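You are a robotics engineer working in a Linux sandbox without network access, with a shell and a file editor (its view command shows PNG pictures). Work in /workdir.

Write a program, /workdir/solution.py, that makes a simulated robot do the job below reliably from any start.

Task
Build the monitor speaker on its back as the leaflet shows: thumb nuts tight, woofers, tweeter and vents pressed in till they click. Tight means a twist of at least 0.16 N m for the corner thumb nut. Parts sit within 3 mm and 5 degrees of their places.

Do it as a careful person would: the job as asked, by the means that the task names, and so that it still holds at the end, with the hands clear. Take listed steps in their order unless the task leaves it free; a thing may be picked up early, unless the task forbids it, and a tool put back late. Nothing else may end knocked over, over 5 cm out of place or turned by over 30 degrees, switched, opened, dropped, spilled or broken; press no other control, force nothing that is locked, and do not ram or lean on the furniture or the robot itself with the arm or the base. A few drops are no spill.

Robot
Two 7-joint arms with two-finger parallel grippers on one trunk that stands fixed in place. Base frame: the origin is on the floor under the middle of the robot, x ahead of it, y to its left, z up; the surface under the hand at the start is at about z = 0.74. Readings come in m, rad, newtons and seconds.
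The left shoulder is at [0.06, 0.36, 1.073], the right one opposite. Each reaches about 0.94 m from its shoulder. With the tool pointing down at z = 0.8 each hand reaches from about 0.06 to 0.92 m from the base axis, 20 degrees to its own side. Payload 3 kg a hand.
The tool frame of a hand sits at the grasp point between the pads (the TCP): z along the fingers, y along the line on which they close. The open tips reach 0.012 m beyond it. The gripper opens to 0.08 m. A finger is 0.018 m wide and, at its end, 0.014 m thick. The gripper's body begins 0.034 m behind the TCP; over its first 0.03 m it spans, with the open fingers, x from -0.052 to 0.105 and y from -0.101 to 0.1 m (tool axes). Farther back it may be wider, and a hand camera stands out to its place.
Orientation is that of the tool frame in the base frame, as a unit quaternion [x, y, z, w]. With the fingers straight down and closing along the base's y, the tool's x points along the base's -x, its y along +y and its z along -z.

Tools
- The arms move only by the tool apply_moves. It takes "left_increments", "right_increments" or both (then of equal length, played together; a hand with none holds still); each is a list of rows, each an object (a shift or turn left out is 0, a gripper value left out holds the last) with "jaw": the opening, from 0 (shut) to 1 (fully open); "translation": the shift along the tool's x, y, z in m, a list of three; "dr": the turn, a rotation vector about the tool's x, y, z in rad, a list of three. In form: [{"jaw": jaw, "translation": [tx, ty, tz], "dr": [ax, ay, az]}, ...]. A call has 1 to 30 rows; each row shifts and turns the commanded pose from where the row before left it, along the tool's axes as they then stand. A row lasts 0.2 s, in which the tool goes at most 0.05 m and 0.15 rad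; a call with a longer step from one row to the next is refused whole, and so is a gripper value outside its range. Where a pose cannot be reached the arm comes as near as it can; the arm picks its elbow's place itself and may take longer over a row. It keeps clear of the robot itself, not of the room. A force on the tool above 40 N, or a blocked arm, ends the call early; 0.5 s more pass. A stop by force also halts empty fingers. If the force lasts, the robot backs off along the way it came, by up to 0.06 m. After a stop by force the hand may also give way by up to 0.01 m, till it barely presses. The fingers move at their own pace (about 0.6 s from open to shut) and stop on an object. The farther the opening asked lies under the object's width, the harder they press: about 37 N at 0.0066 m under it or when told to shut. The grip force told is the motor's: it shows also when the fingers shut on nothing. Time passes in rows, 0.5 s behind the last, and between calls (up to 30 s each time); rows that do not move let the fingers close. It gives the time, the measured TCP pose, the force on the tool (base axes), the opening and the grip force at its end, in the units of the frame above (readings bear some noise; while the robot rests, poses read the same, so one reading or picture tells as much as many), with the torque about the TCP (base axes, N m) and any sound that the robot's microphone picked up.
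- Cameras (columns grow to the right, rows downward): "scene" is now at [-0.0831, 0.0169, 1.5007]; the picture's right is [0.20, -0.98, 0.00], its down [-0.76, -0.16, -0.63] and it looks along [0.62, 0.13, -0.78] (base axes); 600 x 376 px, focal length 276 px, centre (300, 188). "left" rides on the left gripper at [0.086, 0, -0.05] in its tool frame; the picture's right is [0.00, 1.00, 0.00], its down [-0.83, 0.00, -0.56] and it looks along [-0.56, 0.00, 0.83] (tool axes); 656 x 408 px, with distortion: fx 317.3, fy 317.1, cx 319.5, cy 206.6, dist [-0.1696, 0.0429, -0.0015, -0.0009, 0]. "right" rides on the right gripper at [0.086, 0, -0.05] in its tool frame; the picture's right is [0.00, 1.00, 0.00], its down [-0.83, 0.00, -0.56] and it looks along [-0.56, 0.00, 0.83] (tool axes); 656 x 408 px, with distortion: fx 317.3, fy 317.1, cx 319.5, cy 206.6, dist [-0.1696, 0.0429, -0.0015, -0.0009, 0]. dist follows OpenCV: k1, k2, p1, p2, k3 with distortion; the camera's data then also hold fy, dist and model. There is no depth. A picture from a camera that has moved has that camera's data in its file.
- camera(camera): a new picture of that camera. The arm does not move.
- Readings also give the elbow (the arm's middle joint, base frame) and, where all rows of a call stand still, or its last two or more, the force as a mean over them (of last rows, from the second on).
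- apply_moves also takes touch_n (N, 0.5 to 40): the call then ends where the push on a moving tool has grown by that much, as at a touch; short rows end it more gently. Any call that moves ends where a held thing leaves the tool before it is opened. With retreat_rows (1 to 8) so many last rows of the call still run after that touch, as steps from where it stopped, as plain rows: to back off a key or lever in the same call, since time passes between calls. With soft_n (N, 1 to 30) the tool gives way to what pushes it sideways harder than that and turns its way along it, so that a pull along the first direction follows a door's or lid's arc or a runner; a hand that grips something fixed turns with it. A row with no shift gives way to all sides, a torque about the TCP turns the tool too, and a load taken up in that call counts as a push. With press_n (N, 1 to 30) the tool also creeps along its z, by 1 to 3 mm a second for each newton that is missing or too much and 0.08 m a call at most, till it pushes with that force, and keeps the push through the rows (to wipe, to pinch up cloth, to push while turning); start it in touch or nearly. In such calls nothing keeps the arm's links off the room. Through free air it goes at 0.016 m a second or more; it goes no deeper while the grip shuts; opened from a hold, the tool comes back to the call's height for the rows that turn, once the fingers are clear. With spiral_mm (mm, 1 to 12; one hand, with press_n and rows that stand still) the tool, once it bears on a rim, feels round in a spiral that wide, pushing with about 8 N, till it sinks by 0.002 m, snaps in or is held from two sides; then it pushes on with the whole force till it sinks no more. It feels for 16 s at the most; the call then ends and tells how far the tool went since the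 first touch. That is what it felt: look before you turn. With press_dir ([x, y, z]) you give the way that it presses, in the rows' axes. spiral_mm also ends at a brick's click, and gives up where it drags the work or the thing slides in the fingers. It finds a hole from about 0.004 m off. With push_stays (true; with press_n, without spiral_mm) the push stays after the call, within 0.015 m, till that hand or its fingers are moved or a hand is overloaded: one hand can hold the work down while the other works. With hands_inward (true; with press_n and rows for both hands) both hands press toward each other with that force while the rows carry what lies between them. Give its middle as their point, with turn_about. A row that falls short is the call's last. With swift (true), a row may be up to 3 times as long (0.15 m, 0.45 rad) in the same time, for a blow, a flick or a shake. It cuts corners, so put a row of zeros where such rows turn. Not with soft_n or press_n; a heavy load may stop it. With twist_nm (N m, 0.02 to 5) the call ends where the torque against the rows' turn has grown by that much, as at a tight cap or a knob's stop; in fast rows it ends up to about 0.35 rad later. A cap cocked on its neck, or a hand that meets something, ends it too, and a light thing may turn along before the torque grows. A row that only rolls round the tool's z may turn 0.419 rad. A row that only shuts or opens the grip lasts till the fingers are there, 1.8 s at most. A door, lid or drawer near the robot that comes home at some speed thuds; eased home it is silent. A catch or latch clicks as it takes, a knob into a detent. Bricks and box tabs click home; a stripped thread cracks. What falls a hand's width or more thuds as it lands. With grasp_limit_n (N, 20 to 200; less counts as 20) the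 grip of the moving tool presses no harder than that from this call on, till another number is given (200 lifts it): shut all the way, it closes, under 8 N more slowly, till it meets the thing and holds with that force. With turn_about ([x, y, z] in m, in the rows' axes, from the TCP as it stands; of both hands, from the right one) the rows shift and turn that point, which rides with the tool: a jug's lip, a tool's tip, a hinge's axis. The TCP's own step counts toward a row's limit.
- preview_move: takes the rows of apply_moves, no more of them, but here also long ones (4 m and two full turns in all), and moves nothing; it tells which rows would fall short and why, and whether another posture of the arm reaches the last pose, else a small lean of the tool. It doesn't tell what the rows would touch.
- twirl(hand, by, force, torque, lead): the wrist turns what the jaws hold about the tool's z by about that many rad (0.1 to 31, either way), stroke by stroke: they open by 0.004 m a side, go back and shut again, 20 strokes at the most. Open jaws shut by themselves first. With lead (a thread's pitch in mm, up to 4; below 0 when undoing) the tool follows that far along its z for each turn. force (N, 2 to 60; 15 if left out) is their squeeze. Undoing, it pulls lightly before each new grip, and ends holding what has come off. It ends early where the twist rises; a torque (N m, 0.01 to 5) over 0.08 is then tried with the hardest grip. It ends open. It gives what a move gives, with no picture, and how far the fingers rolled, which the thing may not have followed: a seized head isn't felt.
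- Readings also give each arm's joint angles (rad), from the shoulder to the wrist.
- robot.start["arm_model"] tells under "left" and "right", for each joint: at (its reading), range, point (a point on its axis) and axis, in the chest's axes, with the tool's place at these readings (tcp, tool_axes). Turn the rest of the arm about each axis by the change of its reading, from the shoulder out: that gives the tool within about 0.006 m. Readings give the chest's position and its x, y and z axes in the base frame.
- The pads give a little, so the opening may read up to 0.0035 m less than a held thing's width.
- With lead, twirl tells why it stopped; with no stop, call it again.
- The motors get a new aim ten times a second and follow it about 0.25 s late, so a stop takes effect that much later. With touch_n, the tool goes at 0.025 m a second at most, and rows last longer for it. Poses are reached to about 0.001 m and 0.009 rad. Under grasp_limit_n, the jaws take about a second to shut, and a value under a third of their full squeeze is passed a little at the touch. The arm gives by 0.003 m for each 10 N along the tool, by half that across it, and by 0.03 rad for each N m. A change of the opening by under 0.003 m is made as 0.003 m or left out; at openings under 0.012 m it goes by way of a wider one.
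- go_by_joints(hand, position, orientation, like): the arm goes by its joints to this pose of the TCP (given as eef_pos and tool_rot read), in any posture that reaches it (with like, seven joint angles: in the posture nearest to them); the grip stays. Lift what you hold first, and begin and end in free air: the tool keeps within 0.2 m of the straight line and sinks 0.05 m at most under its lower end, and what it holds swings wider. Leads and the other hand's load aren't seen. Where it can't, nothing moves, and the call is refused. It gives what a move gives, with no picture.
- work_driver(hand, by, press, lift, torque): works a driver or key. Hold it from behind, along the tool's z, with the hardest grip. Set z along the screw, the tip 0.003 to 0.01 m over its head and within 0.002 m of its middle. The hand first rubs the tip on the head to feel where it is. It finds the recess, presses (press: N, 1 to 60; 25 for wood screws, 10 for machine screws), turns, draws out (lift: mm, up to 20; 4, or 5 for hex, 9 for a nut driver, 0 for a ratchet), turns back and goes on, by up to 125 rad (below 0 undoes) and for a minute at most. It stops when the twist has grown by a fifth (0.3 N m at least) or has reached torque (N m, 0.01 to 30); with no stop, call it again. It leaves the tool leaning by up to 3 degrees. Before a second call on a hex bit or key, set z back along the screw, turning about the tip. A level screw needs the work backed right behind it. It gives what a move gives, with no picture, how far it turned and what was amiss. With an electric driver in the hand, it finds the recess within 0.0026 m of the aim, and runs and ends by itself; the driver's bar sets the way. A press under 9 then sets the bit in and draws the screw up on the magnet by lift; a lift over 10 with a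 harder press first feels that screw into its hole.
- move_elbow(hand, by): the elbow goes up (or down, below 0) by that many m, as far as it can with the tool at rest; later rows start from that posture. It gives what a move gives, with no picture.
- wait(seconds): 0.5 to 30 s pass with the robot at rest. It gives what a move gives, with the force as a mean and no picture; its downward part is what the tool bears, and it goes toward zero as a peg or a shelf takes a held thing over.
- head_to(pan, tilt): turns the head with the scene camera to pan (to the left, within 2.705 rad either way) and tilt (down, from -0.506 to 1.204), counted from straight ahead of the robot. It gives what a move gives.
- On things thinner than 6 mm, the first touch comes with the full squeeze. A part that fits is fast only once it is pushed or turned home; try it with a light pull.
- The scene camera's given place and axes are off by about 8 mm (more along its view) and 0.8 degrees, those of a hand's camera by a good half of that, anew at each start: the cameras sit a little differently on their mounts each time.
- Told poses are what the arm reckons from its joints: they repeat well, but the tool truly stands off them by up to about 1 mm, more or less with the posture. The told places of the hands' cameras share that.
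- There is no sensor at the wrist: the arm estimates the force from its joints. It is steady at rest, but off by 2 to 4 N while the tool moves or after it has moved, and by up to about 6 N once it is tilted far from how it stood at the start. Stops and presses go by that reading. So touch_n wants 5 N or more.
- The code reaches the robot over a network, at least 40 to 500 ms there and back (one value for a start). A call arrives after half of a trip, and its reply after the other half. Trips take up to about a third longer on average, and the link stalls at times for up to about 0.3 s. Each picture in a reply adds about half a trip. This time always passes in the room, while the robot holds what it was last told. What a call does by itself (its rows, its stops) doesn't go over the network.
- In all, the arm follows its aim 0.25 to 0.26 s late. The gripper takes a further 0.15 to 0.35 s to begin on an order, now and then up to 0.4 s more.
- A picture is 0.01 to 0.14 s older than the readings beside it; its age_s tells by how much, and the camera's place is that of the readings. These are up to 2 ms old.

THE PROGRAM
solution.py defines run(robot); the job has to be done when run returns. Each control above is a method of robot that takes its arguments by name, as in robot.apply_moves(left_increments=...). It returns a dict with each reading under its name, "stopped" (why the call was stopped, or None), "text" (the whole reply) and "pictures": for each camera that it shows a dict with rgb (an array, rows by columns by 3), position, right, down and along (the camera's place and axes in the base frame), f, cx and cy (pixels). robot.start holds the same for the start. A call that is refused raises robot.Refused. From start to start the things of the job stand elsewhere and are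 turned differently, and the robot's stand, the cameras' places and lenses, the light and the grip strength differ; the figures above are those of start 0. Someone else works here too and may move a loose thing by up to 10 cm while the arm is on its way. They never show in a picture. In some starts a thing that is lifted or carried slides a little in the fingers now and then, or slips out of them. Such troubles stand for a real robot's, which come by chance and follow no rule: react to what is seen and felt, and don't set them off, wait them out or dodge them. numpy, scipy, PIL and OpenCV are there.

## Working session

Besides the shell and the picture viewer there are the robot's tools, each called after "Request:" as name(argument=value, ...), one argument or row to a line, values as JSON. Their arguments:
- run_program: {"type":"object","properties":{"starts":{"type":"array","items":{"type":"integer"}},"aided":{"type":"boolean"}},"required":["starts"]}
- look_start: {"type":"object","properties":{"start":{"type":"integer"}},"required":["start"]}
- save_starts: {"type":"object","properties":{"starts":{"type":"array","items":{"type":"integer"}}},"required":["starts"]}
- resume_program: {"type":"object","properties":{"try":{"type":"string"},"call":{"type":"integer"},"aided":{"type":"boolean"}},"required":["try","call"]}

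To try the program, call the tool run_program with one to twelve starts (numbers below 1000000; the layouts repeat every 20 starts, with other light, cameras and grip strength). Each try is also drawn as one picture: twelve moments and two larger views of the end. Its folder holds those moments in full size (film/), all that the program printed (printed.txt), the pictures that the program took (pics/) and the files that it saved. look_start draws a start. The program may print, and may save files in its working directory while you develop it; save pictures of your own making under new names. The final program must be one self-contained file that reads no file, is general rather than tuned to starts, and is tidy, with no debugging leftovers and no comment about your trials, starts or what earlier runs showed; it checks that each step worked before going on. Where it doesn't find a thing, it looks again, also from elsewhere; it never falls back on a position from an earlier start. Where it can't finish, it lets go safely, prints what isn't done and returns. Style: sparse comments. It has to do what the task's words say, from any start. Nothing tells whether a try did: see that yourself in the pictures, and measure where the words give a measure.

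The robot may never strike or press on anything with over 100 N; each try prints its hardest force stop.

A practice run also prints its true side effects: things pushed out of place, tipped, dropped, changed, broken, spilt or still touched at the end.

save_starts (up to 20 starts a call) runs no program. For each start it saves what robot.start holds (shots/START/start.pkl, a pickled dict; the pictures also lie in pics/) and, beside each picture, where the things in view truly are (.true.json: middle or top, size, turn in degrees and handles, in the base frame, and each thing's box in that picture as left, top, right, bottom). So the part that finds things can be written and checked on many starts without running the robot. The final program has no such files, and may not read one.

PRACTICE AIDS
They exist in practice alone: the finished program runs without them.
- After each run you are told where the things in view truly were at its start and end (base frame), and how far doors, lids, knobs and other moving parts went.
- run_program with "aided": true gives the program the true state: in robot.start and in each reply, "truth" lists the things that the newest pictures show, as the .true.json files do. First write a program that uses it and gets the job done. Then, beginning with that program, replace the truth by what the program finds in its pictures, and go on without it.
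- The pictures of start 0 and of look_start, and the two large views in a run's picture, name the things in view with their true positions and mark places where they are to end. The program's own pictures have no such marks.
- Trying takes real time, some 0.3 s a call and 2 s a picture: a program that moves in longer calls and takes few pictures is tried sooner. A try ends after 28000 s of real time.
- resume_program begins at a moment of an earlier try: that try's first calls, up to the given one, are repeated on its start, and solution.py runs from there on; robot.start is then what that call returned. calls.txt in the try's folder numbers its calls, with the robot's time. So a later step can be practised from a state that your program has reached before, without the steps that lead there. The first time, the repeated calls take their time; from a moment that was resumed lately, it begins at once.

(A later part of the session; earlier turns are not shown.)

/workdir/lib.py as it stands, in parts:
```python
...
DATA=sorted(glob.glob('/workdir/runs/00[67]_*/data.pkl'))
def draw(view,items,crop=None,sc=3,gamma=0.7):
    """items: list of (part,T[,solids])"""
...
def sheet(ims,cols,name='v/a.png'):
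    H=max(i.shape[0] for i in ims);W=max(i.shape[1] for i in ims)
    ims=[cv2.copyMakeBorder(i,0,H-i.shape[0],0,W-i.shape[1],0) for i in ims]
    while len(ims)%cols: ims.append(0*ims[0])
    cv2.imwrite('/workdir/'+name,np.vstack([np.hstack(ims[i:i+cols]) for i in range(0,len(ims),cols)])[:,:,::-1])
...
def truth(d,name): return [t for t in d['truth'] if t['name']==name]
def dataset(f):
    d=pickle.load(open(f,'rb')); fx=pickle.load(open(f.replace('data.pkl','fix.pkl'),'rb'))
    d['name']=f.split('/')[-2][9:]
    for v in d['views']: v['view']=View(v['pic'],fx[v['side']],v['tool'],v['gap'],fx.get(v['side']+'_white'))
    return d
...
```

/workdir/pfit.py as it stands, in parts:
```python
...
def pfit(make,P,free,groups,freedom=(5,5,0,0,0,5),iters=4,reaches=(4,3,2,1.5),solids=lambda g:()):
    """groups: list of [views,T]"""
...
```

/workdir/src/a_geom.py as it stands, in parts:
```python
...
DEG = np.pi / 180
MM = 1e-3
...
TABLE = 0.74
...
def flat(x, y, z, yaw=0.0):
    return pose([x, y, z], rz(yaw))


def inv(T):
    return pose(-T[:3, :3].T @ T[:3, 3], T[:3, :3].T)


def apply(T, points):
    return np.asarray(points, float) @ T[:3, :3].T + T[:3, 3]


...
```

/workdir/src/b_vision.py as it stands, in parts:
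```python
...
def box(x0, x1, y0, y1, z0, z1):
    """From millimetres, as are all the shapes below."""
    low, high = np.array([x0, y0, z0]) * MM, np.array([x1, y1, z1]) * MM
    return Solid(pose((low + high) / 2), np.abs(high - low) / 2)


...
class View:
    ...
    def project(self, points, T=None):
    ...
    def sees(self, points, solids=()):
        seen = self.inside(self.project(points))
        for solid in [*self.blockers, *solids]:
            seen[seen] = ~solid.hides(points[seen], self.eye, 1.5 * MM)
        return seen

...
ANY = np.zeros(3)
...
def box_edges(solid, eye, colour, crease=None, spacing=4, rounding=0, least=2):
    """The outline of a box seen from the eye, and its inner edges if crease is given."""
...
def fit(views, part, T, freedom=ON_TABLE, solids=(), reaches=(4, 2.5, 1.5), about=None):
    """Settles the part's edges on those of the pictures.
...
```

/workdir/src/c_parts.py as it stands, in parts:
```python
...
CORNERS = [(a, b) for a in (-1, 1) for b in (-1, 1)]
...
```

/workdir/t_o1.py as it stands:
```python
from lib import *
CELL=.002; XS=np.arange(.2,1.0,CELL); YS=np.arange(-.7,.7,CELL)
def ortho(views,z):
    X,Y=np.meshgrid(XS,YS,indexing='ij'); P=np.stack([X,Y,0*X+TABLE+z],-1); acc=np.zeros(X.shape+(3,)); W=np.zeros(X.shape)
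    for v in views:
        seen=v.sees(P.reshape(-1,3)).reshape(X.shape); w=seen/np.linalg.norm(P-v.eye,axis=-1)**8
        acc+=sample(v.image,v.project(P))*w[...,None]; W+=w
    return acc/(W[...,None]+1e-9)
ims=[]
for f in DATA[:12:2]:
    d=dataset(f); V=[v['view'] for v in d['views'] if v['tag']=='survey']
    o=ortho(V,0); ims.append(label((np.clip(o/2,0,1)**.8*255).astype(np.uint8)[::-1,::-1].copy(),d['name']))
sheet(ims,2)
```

```bash
cd /workdir && ls runs && nproc && free -g && cat t_c1.py t_l1.py t_reach.py show.py dump.py; ls shots/0; cat shots/0/*scene*.true.json | head -c 3500
```

```text
002_start1
003_start0
004_start0
005_start0
006_start22
006_start23
006_start27
007_start24
007_start25
007_start28
007_start29
007_start30
007_start33
007_start34
007_start36
007_start39
008_start0
009_start0
010_start0
011_start0
012_start0
013_start0
2
               total        used        free      shared  buff/cache   available
Mem:               3           0           3           0           0           3
Swap:              0           0           0
from lib import *
from collections import defaultdict
S=defaultdict(list)
def feat(c):
    l=np.log(np.maximum(c,0.02)); return np.stack([l.mean(-1),l[...,0]-l[...,2],l[...,1]-(l[...,0]+l[...,2])/2],-1)
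def circ(r,z,n=12): a=np.arange(n)*2*np.pi/n; return np.c_[r*np.cos(a),r*np.sin(a),0*a+z]
PR={'front baffle':dict(face=[[x,y,23] for x in(-95,-30,30,95) for y in(-40,40)]),'speaker frame':dict(floor=[[x,y,14] for x in(-63,0,63) for y in(-15,15)]),
'damping pad':dict(top=circ(15,30),around=circ(55,30)),'crossover board':dict(pcb=[[18,15,2],[-18,-15,2],[0,30,2],[0,-30,2]],coil=circ(6,20)),'corner thumb nut':dict(bore=circ(1,13.7),top=circ(7,13.5),around=circ(20,13.5)),
'tweeter':dict(rim=circ(14.5,23),dome=circ(3,24),mid=circ(7,24),around=circ(30,23)),'bass vent':dict(mid=circ(3,14)),'long side board':dict(face=[[x,0,65] for x in(-60,0,60)],rack=[[x,22,8] for x in(-60,0,60)])}
for f in DATA:
    d=dataset(f); V=[v['view'] for v in d['views'] if v['tag']=='survey']
    for t in d['truth']:
        for k,p in PR.get(t['name'],{}).items():
            P=apply(flat(*t['centre'][:2],TABLE,t['yaw']*DEG),np.array(p)*MM); a=0;W=0
            for v in V:
                if v.sees(P).all(): w=norm(v.eye-P.mean(0))**-8; a=a+w*np.median(feat(sample(v.image,v.project(P)[None])[0]),0); W+=w
            if W: S[t['name']+' '+k].append(a/W)
for k,x in S.items(): x=np.array(x); print('%-28s'%k,*[np.percentile(x[:,i],[0,50,100]) for i in range(3)])
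ims=[]
for f in DATA[:4]:
    d=dataset(f); V=[v['view'] for v in d['views'] if v['tag']=='survey']; b=sorted(truth(d,'long side board'),key=lambda t:t['centre'][0])[0]
    T=flat(*b['centre'][:2],TABLE,b['yaw']*DEG); v=min(V,key=lambda v:norm((v.eye-T[:3,3])[:2]))
    X,Y=np.meshgrid(np.arange(-140,140),np.arange(-90,90)); im=sample(v.rgb,v.project(apply(T,np.stack([X,Y,0*X+15],-1)*MM))); im=(255*(im/255)**.7).astype(np.uint8)
    for x in(40,140,240): im[::3,x]=255
    for y in(45,90,135): im[y,::3]=255
    ims.append(im)
sheet(ims,4)
from pfit import *
class Lf:
    radius=.3; solids=[]
    def __init__(s,**k): s.__dict__.update(k)
    def edges(s,eye):
        up=np.array([np.sin(s.lean*DEG),0,np.cos(s.lean*DEG)]); b=np.array([0,0,s.z])
        return np.vstack([segment(b+[0,-s.w,0],b+[0,s.w,0],-up,LIGHT,8)]+[segment(b+[0,q*s.w,0],b+[0,q*s.w,0]+up*200,[0,q,0],LIGHT,5) for q in(-1,1)])
G=[]
for k,(x,y) in zip((0,2,4,6,8,10),((.733,.035),(.84,.045),(.873,.245),(.817,.07),(.767,.125),(.733,-.06))):
    d=dataset(DATA[k]); V=[v['view'] for v in d['views'] if v['tag']=='survey' and abs(v['tool'][1,3])<.2]
    best=max((locate(V[0],Lf(lean=l,w=210,z=0),flat(x,y,TABLE),.012,0) for l in(10,15,20,25)),key=lambda f:f.count); G.append([V,best.T])
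for l in (10,14,18,22,26): print(l,[round(fit(g[0],Lf(lean=l,w=210,z=0),g[1],reaches=(8,5,3,2)).share,2) for g in G])
P=pfit(Lf,dict(lean=18,w=210,z=0),['lean','w','z'],G,(9,9,0,0,0,5),reaches=(8,5,3,2)); print([(g[1][:2,3].round(3),round(yaw_of(g[1])/DEG,1)) for g in G])
from lib import *
import json
SL,SR=np.array([.06,.36]),np.array([.06,-.36])
for n in range(20):
    th={}
    for f in glob.glob(f'shots/{n}/pics/*.true.json'):
        for t in json.load(open(f))['things']: th[(t['name'],tuple(t['centre']))]=t
    th=list(th.values()); fr=[t for t in th if t['name']=='speaker frame'][0]; F=flat(*fr['centre'][:2],0,fr['yaw']*DEG)
    d=lambda p:'%d/%d'%(norm(p[:2]-SL)*100+.5,norm(p[:2]-SR)*100+.5)
    s=lambda L:' '.join(d(apply(F,np.array([x,y,0])*MM)) for x,y in L)
    o=lambda nm:' '.join(d(np.array(t['centre'])) for t in th if t['name']==nm)
    print(n,'yaw',int(fr['yaw']),'| C',s([(0,0)]),'| S',s([(104,0),(-104,0)]),'| N',s([(104*a,49*b) for a,b in CORNERS]),'| rack',o('long side board'),'| bf',o('front baffle'),'| x',o('crossover board'),'| t',o('tweeter'),'| v',o('bass vent'),'| p',o('damping pad'))
import sys,cv2,numpy as np
# usage: show.py out scale cols gamma file[:x0,y0,x1,y1] ...
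out,sc,cols,g=sys.argv[1],float(sys.argv[2]),int(sys.argv[3]),float(sys.argv[4])
ims=[]
for a in sys.argv[5:]:
    f,*c=a.split(':')
    im=cv2.imread(f)
    if c:
        x0,y0,x1,y1=map(int,c[0].split(',')); im=im[y0:y1,x0:x1]
    im=(255*(im/255.)**g).astype(np.uint8)
    im=cv2.resize(im,None,fx=sc,fy=sc,interpolation=cv2.INTER_CUBIC)
    cv2.putText(im,f.split('/')[-1][:-4],(4,14),0,0.5,(0,255,255),1)
    ims.append(im)
H=max(i.shape[0] for i in ims);W=max(i.shape[1] for i in ims)
ims=[cv2.copyMakeBorder(i,0,H-i.shape[0],0,W-i.shape[1],0) for i in ims]
while len(ims)%cols: ims.append(np.zeros_like(ims[0]))
cv2.imwrite(out,np.vstack([np.hstack(ims[i:i+cols]) for i in range(0,len(ims),cols)]))
import pickle,sys,cv2,numpy as np
d=pickle.load(open(sys.argv[1],'rb')); idx=list(map(int,sys.argv[2].split(',')))
ims=[]
for i in idx:
    v=d['views'][i]; im=v['pic']['rgb'][:,:,::-1].copy(); cv2.putText(im,f"{i} {v['side']} {v['tag']}",(4,14),0,0.5,(0,255,255),1); ims.append(im)
while len(ims)%2: ims.append(0*ims[0])
cv2.imwrite('v/a.png',np.vstack([np.hstack(ims[i:i+2]) for i in range(0,len(ims),2)]))
pics
start.pklcat: 'shots/0/*scene*.true.json': No such file or directory
```

View /workdir/start0/pics/000_scene.png

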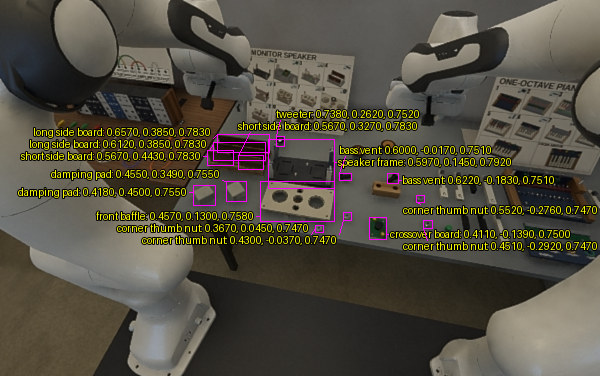

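```bash
cd /workdir && python t_o1.py && python dump.py runs/006_start22/data.pkl 0,1,2,3 && cp v/a.png v/b.png && python t_o1.py; ls shots/0/pics; python - <<'E'
from lib import *
d=dataset(DATA[0]); print([ (i,v['tag'],v['side'][0]) for i,v in enumerate(d['views'])]); print(d['truth'][:3])
E
```

```text
000_left.json
000_left.png
000_left.true.json
000_right.json
000_right.png
000_right.true.json
000_scene.json
000_scene.png
000_scene.true.json
[(0, 'survey', 'l'), (1, 'survey', 'l'), (2, 'survey', 'l'), (3, 'survey', 'l'), (4, 'calib', 'l'), (5, 'calib', 'l'), (6, 'calib', 'l'), (7, 'calib', 'l'), (8, 'frame', 'l'), (9, 'frame', 'l'), (10, 'damping pad', 'l'), (11, 'long side board', 'l'), (12, 'survey', 'r'), (13, 'survey', 'r'), (14, 'survey', 'r'), (15, 'survey', 'r'), (16, 'calib', 'r'), (17, 'calib', 'r'), (18, 'calib', 'r'), (19, 'calib', 'r'), (20, 'frame', 'r'), (21, 'frame', 'r'), (22, 'crossover board', 'r'), (23, 'corner thumb nut', 'r'), (24, 'tweeter', 'r'), (25, 'bass vent', 'r')]
[{'name': 'speaker frame', 'centre': [0.499, 0.034, 0.792], 'size': [0.23, 0.12, 0.105], 'yaw': -87.0, 'tilt': 0, 'foot_top_z': [0.74, 0.845]}, {'name': 'crossover board', 'centre': [0.315, -0.159, 0.75], 'size': [0.05, 0.072, 0.021], 'yaw': -129.0, 'tilt': 0, 'foot_top_z': [0.74, 0.761]}, {'name': 'damping pad', 'centre': [0.599, 0.217, 0.755], 'size': [0.048, 0.056, 0.03], 'yaw': -27.0, 'tilt': 0, 'foot_top_z': [0.74, 0.77]}]
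```

View /workdir/v/a.png

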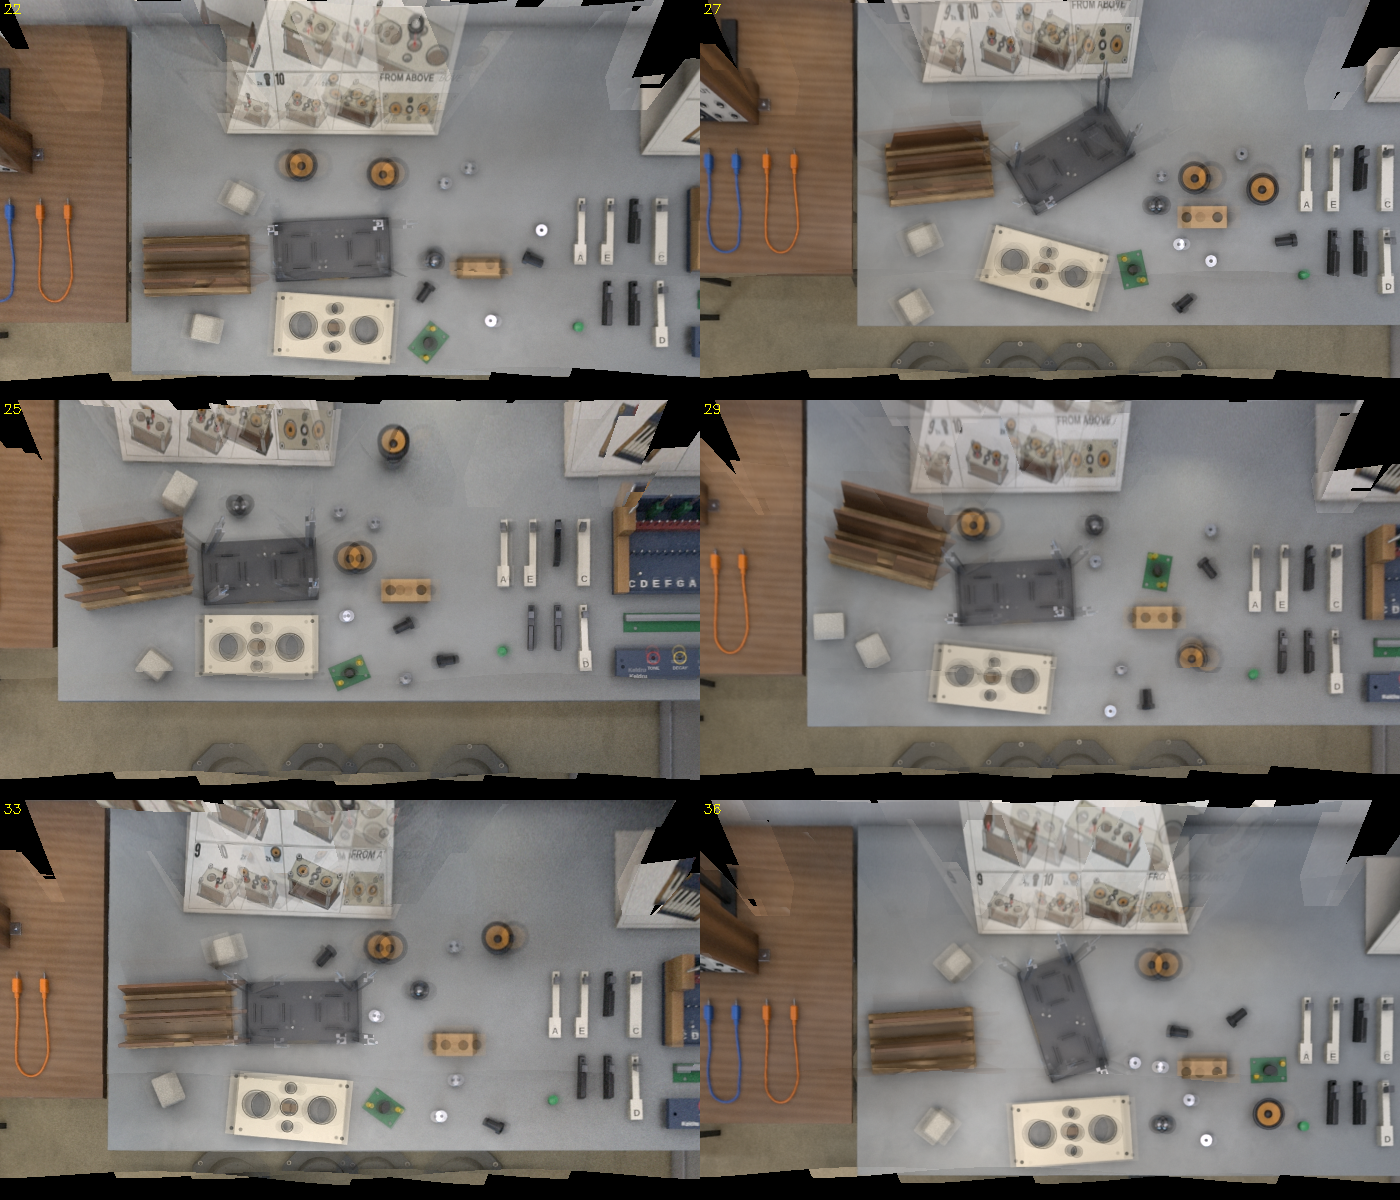

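View /workdir/v/b.png

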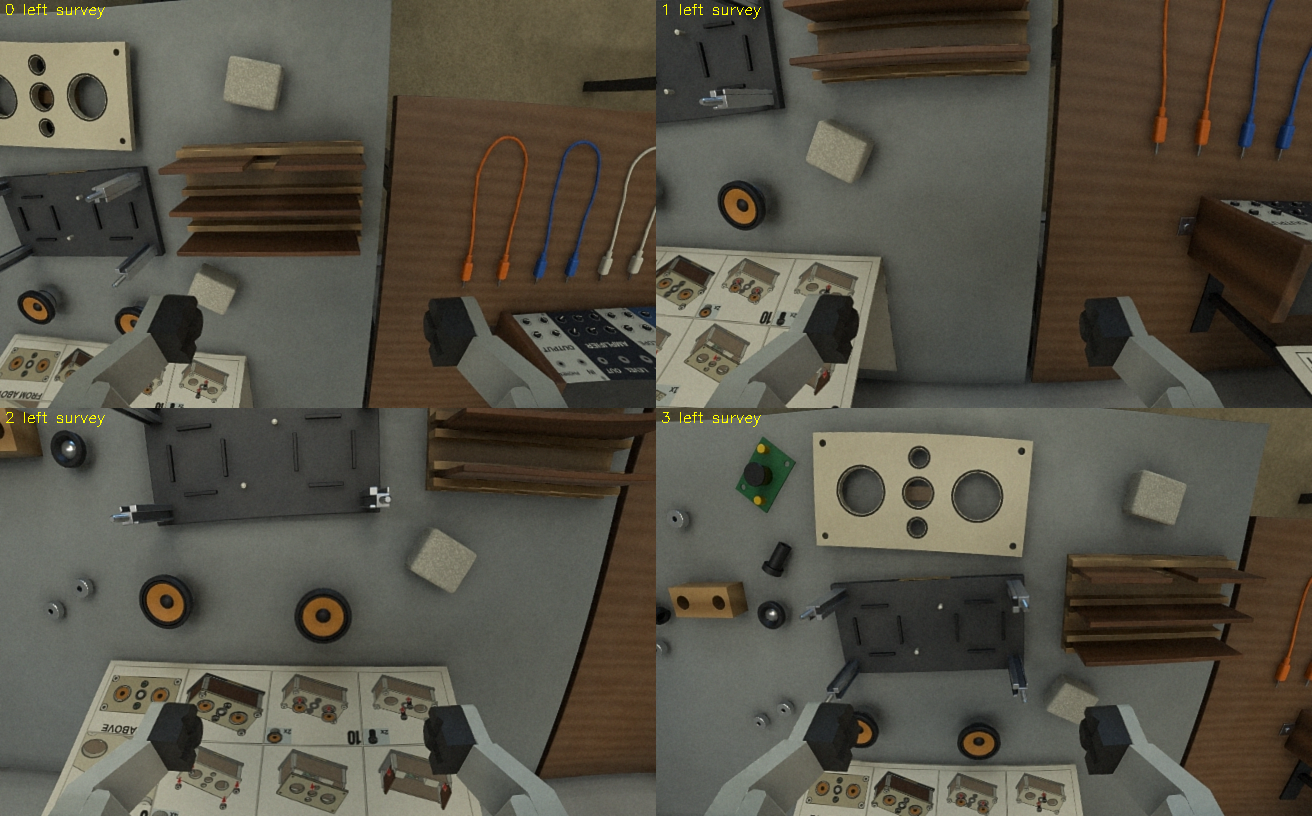

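```bash
cd /workdir && cat > t_k1.py <<'E'
from lib import *
ims=[]
for k in (0,3,7,9):
    d=dataset(DATA[k]); b=sorted(truth(d,'long side board'),key=lambda t:t['centre'][0])[0]
    T=flat(*b['centre'][:2],TABLE,b['yaw']*DEG)
    print([ (inv(T)@flat(*t['centre'],t['yaw']*DEG))[:3,3]*1e3 for t in d['truth'] if 'side' in t['name']], [t['size'] for t in d['truth'] if 'side' in t['name']][::3])
    V=[v['view'] for v in d['views'] if v['tag'] in('survey','long side board','frame','damping pad','calib') and v['side']=='left']
    V=[v for v in V if v.sees(apply(T,np.array([[100*a,55*c,20] for a,c in CORNERS])*MM)).sum()>=3]
    for v in V[:3]:
        c=v.project(T[:3,3]+[0,0,.03]).astype(int); x0,y0=np.clip(c-[150,100],0,v.size-[300,200])
        ims.append(draw(v,[],(x0,y0,x0+300,y0+200),1.6))
sheet(ims[:9],3)
E
python t_k1.py
```

```text
[array([ 0.,  0., 43.]), array([ 0.57, 45.01, 43.  ]), array([-58.57, -43.98,  43.  ]), array([ 57.46, -45.03,  43.  ])] [[0.196, 0.006, 0.07], [0.087, 0.006, 0.07]]
[array([ 0.,  0., 43.]), array([-0.15, 45.1 , 43.  ]), array([-56.92, -46.08,  43.  ]), array([ 58.28, -45.04,  43.  ])] [[0.196, 0.006, 0.07], [0.087, 0.006, 0.07]]
[array([ 0.,  0., 43.]), array([-0.44, 44.91, 43.  ]), array([-57.8 , -45.81,  43.  ]), array([ 58.49, -44.99,  43.  ])] [[0.196, 0.006, 0.07], [0.087, 0.006, 0.07]]
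[array([ 0.,  0., 43.]), array([-0.15, 45.1 , 43.  ]), array([-57.99, -45.16,  43.  ]), array([ 58.28, -45.04,  43.  ])] [[0.196, 0.006, 0.07], [0.087, 0.006, 0.07]]
```

View /workdir/v/a.png

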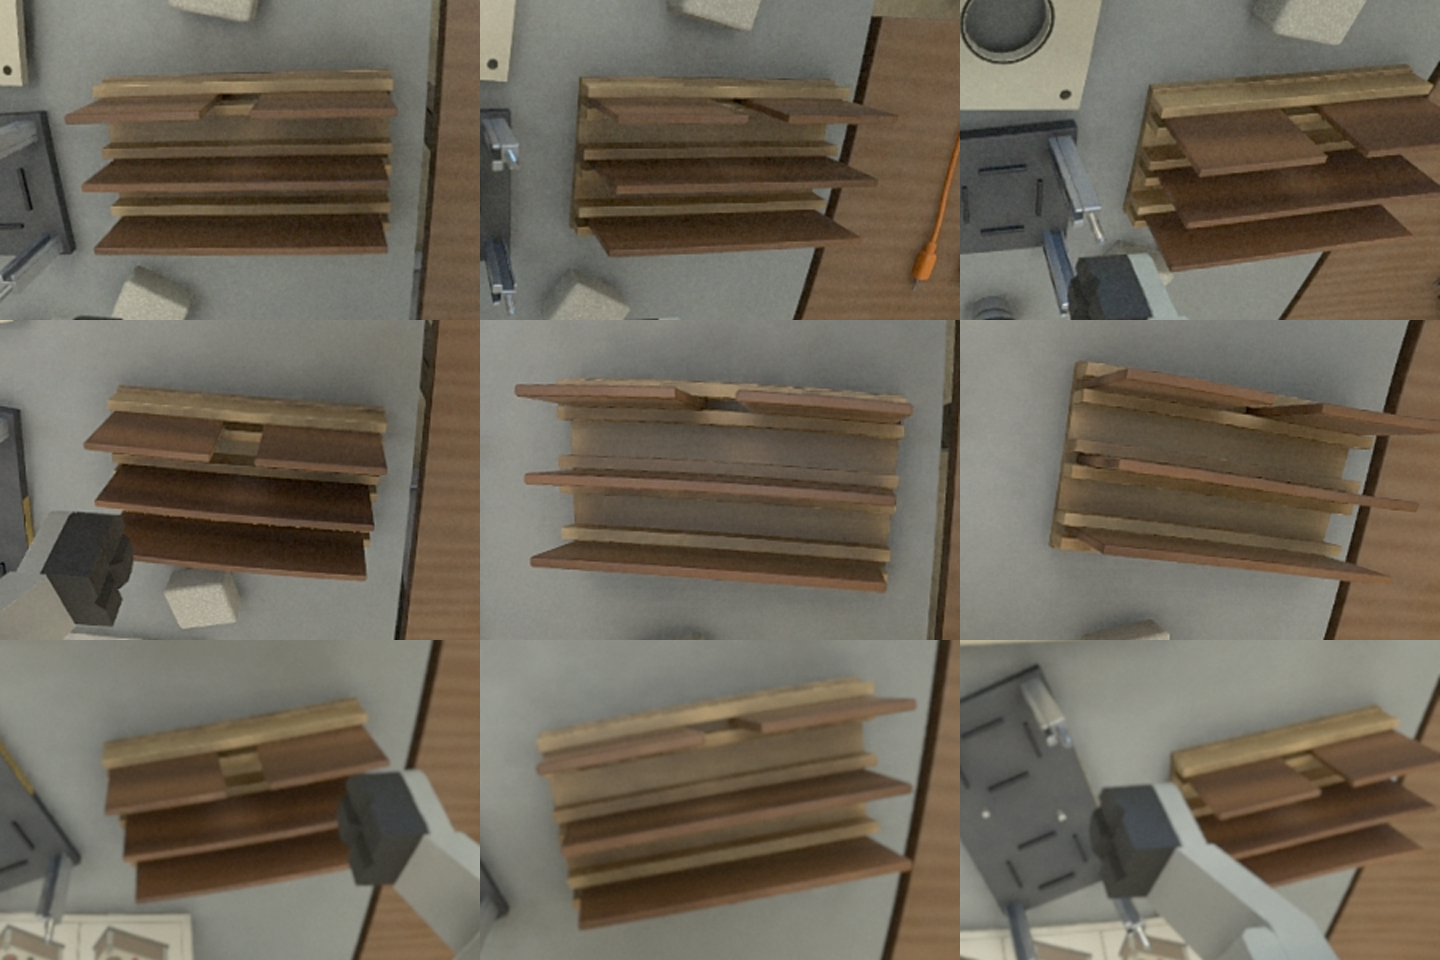

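```bash
cd /workdir && cat pfit.py && cat > t_k2.py <<'E'
from pfit import *
class Rk:
    radius=.12
    def __init__(s,**k):
        s.__dict__.update(k)
        s.base=box(-s.L,s.L,-s.W,s.W,0,8)
        s.rails=[box(-s.l,s.l,r+q*s.a,r+q*s.b,8,s.h) for r in(-45,0,45) for q in(-1,1)]
        s.boards=[box(-98,98,r-3,r+3,8,78) for r in(0,45)]+[box(x-43.5,x+43.5,-48,-42,8,78) for x in(-58,58)]
        s.solids=[s.base]+s.rails+s.boards
    def edges(s,eye):
        return np.vstack([box_edges(b,eye,ANY,ANY,6) for b in s.solids])
G=[]
for k in range(12):
    d=dataset(DATA[k]); b=sorted(truth(d,'long side board'),key=lambda t:t['centre'][0])[0]
    T=flat(*b['centre'][:2],TABLE,b['yaw']*DEG)
    V=[v['view'] for v in d['views'] if v['tag'] in('survey','long side board','frame','damping pad','calib') and v['side']=='left']
    V=[v for v in V if v.sees(apply(T,np.array([[100*a,55*c,20] for a,c in CORNERS])*MM)).sum()>=4]
    G.append([V[:3],T])
P=dict(L=106,W=58,l=106,a=3.8,b=10,h=25)
for h in (20,23,26,29):
  for b in (8,10,12): print(h,b,np.mean([fit(g[0],Rk(**{**P,'h':h,'b':b}),g[1]).share for g in G[:5]]).round(3),end=' | ')
print()
P=pfit(Rk,P,list(P),G,(9,9,0,0,0,5),reaches=(3,2,1.5))
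sheet([draw(g[0][0],[(Rk(**P),g[1])],300,2.2) for g in G[:2]],2)
E
python t_k2.py
```

```text
from lib import *
from scipy.spatial import cKDTree
def pfit(make,P,free,groups,freedom=(5,5,0,0,0,5),iters=4,reaches=(4,3,2,1.5),solids=lambda g:()):
    """groups: list of [views,T]"""
    P=dict(P)
    for it,reach in zip(range(iters),reaches):
        part=make(**P); M=[]
        for g in groups:
            f=fit(g[0],part,g[1],freedom,reaches=(reach,reach),solids=solids(g)); g[1]=f.T; M.append(f.marks)
        fr=np.array(freedom)*np.repeat([MM,DEG],3); basis=np.eye(6)[fr>0]; k=len(basis); n=len(free)
        def resg(part,gi,x):
            T=nudge(groups[gi][1],x@basis); out=[np.zeros(0)]
            for v,p,q,nn in M[gi]:
                if not len(q): continue
                e=part.edges(apply(inv(groups[gi][1]),v.eye))
                j=cKDTree(np.c_[e[:,:3]]).query(p)[1]
                e=e[j]; uv=v.project(apply(T,e[:,:3])); t=unit(v.project(apply(T,e[:,:3]+1e-4*e[:,3:6]))-uv); N=t[:,::-1]*[1,-1]
                N*=np.sign((N*nn).sum(1))[:,None]
                out.append(((uv-q)*N).sum(1))
            return np.concatenate(out)
        r0=[resg(part,gi,np.zeros(k)) for gi in range(len(groups))]; r=np.concatenate(r0); J=np.zeros((len(r),n+k*len(groups)))
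        for i,name in enumerate(free):
            p2=make(**{**P,name:P[name]+0.01}); d=np.concatenate([resg(p2,gi,np.zeros(k)) for gi in range(len(groups))])-r
            d[abs(d)>0.2]=0; J[:,i]=d/0.01
        o=0
        for gi in range(len(groups)):
            for j in range(k): J[o:o+len(r0[gi]),n+gi*k+j]=(resg(part,gi,np.eye(k)[j]*1e-5)-r0[gi])/1e-2
            o+=len(r0[gi])
        x=np.zeros(J.shape[1])
        for _ in range(5):
            w=1/((0.25*reach)**2+(r+J@x)**2); x=-np.linalg.solve(J.T@(J*w[:,None])+np.eye(len(x))*0.05,J.T@(w*r))
        for i,name in enumerate(free): P[name]+=x[i]
        for gi,g in enumerate(groups): g[1]=nudge(g[1],x[n+gi*k:n+gi*k+k]*1e-3@basis)
    print({k:round(float(P[k]),2) for k in free},'med',np.median(abs(r+J@x)).round(3))
    return P
def tpose(t,z=TABLE): return flat(*t['centre'][:2],z,t['yaw']*DEG)
20 8 0.541 | 20 10 0.574 | 20 12 0.545 | 23 8 0.536 | 23 10 0.606 | 23 12 0.611 | 26 8 0.592 | 26 10 0.642 | 26 12 0.697 | 29 8 0.552 | 29 10 0.615 | 29 12 0.627 | 
{'L': 104.92, 'W': 59.31, 'l': 104.85, 'a': 3.78, 'b': 11.39, 'h': 25.51} med 0.482
```

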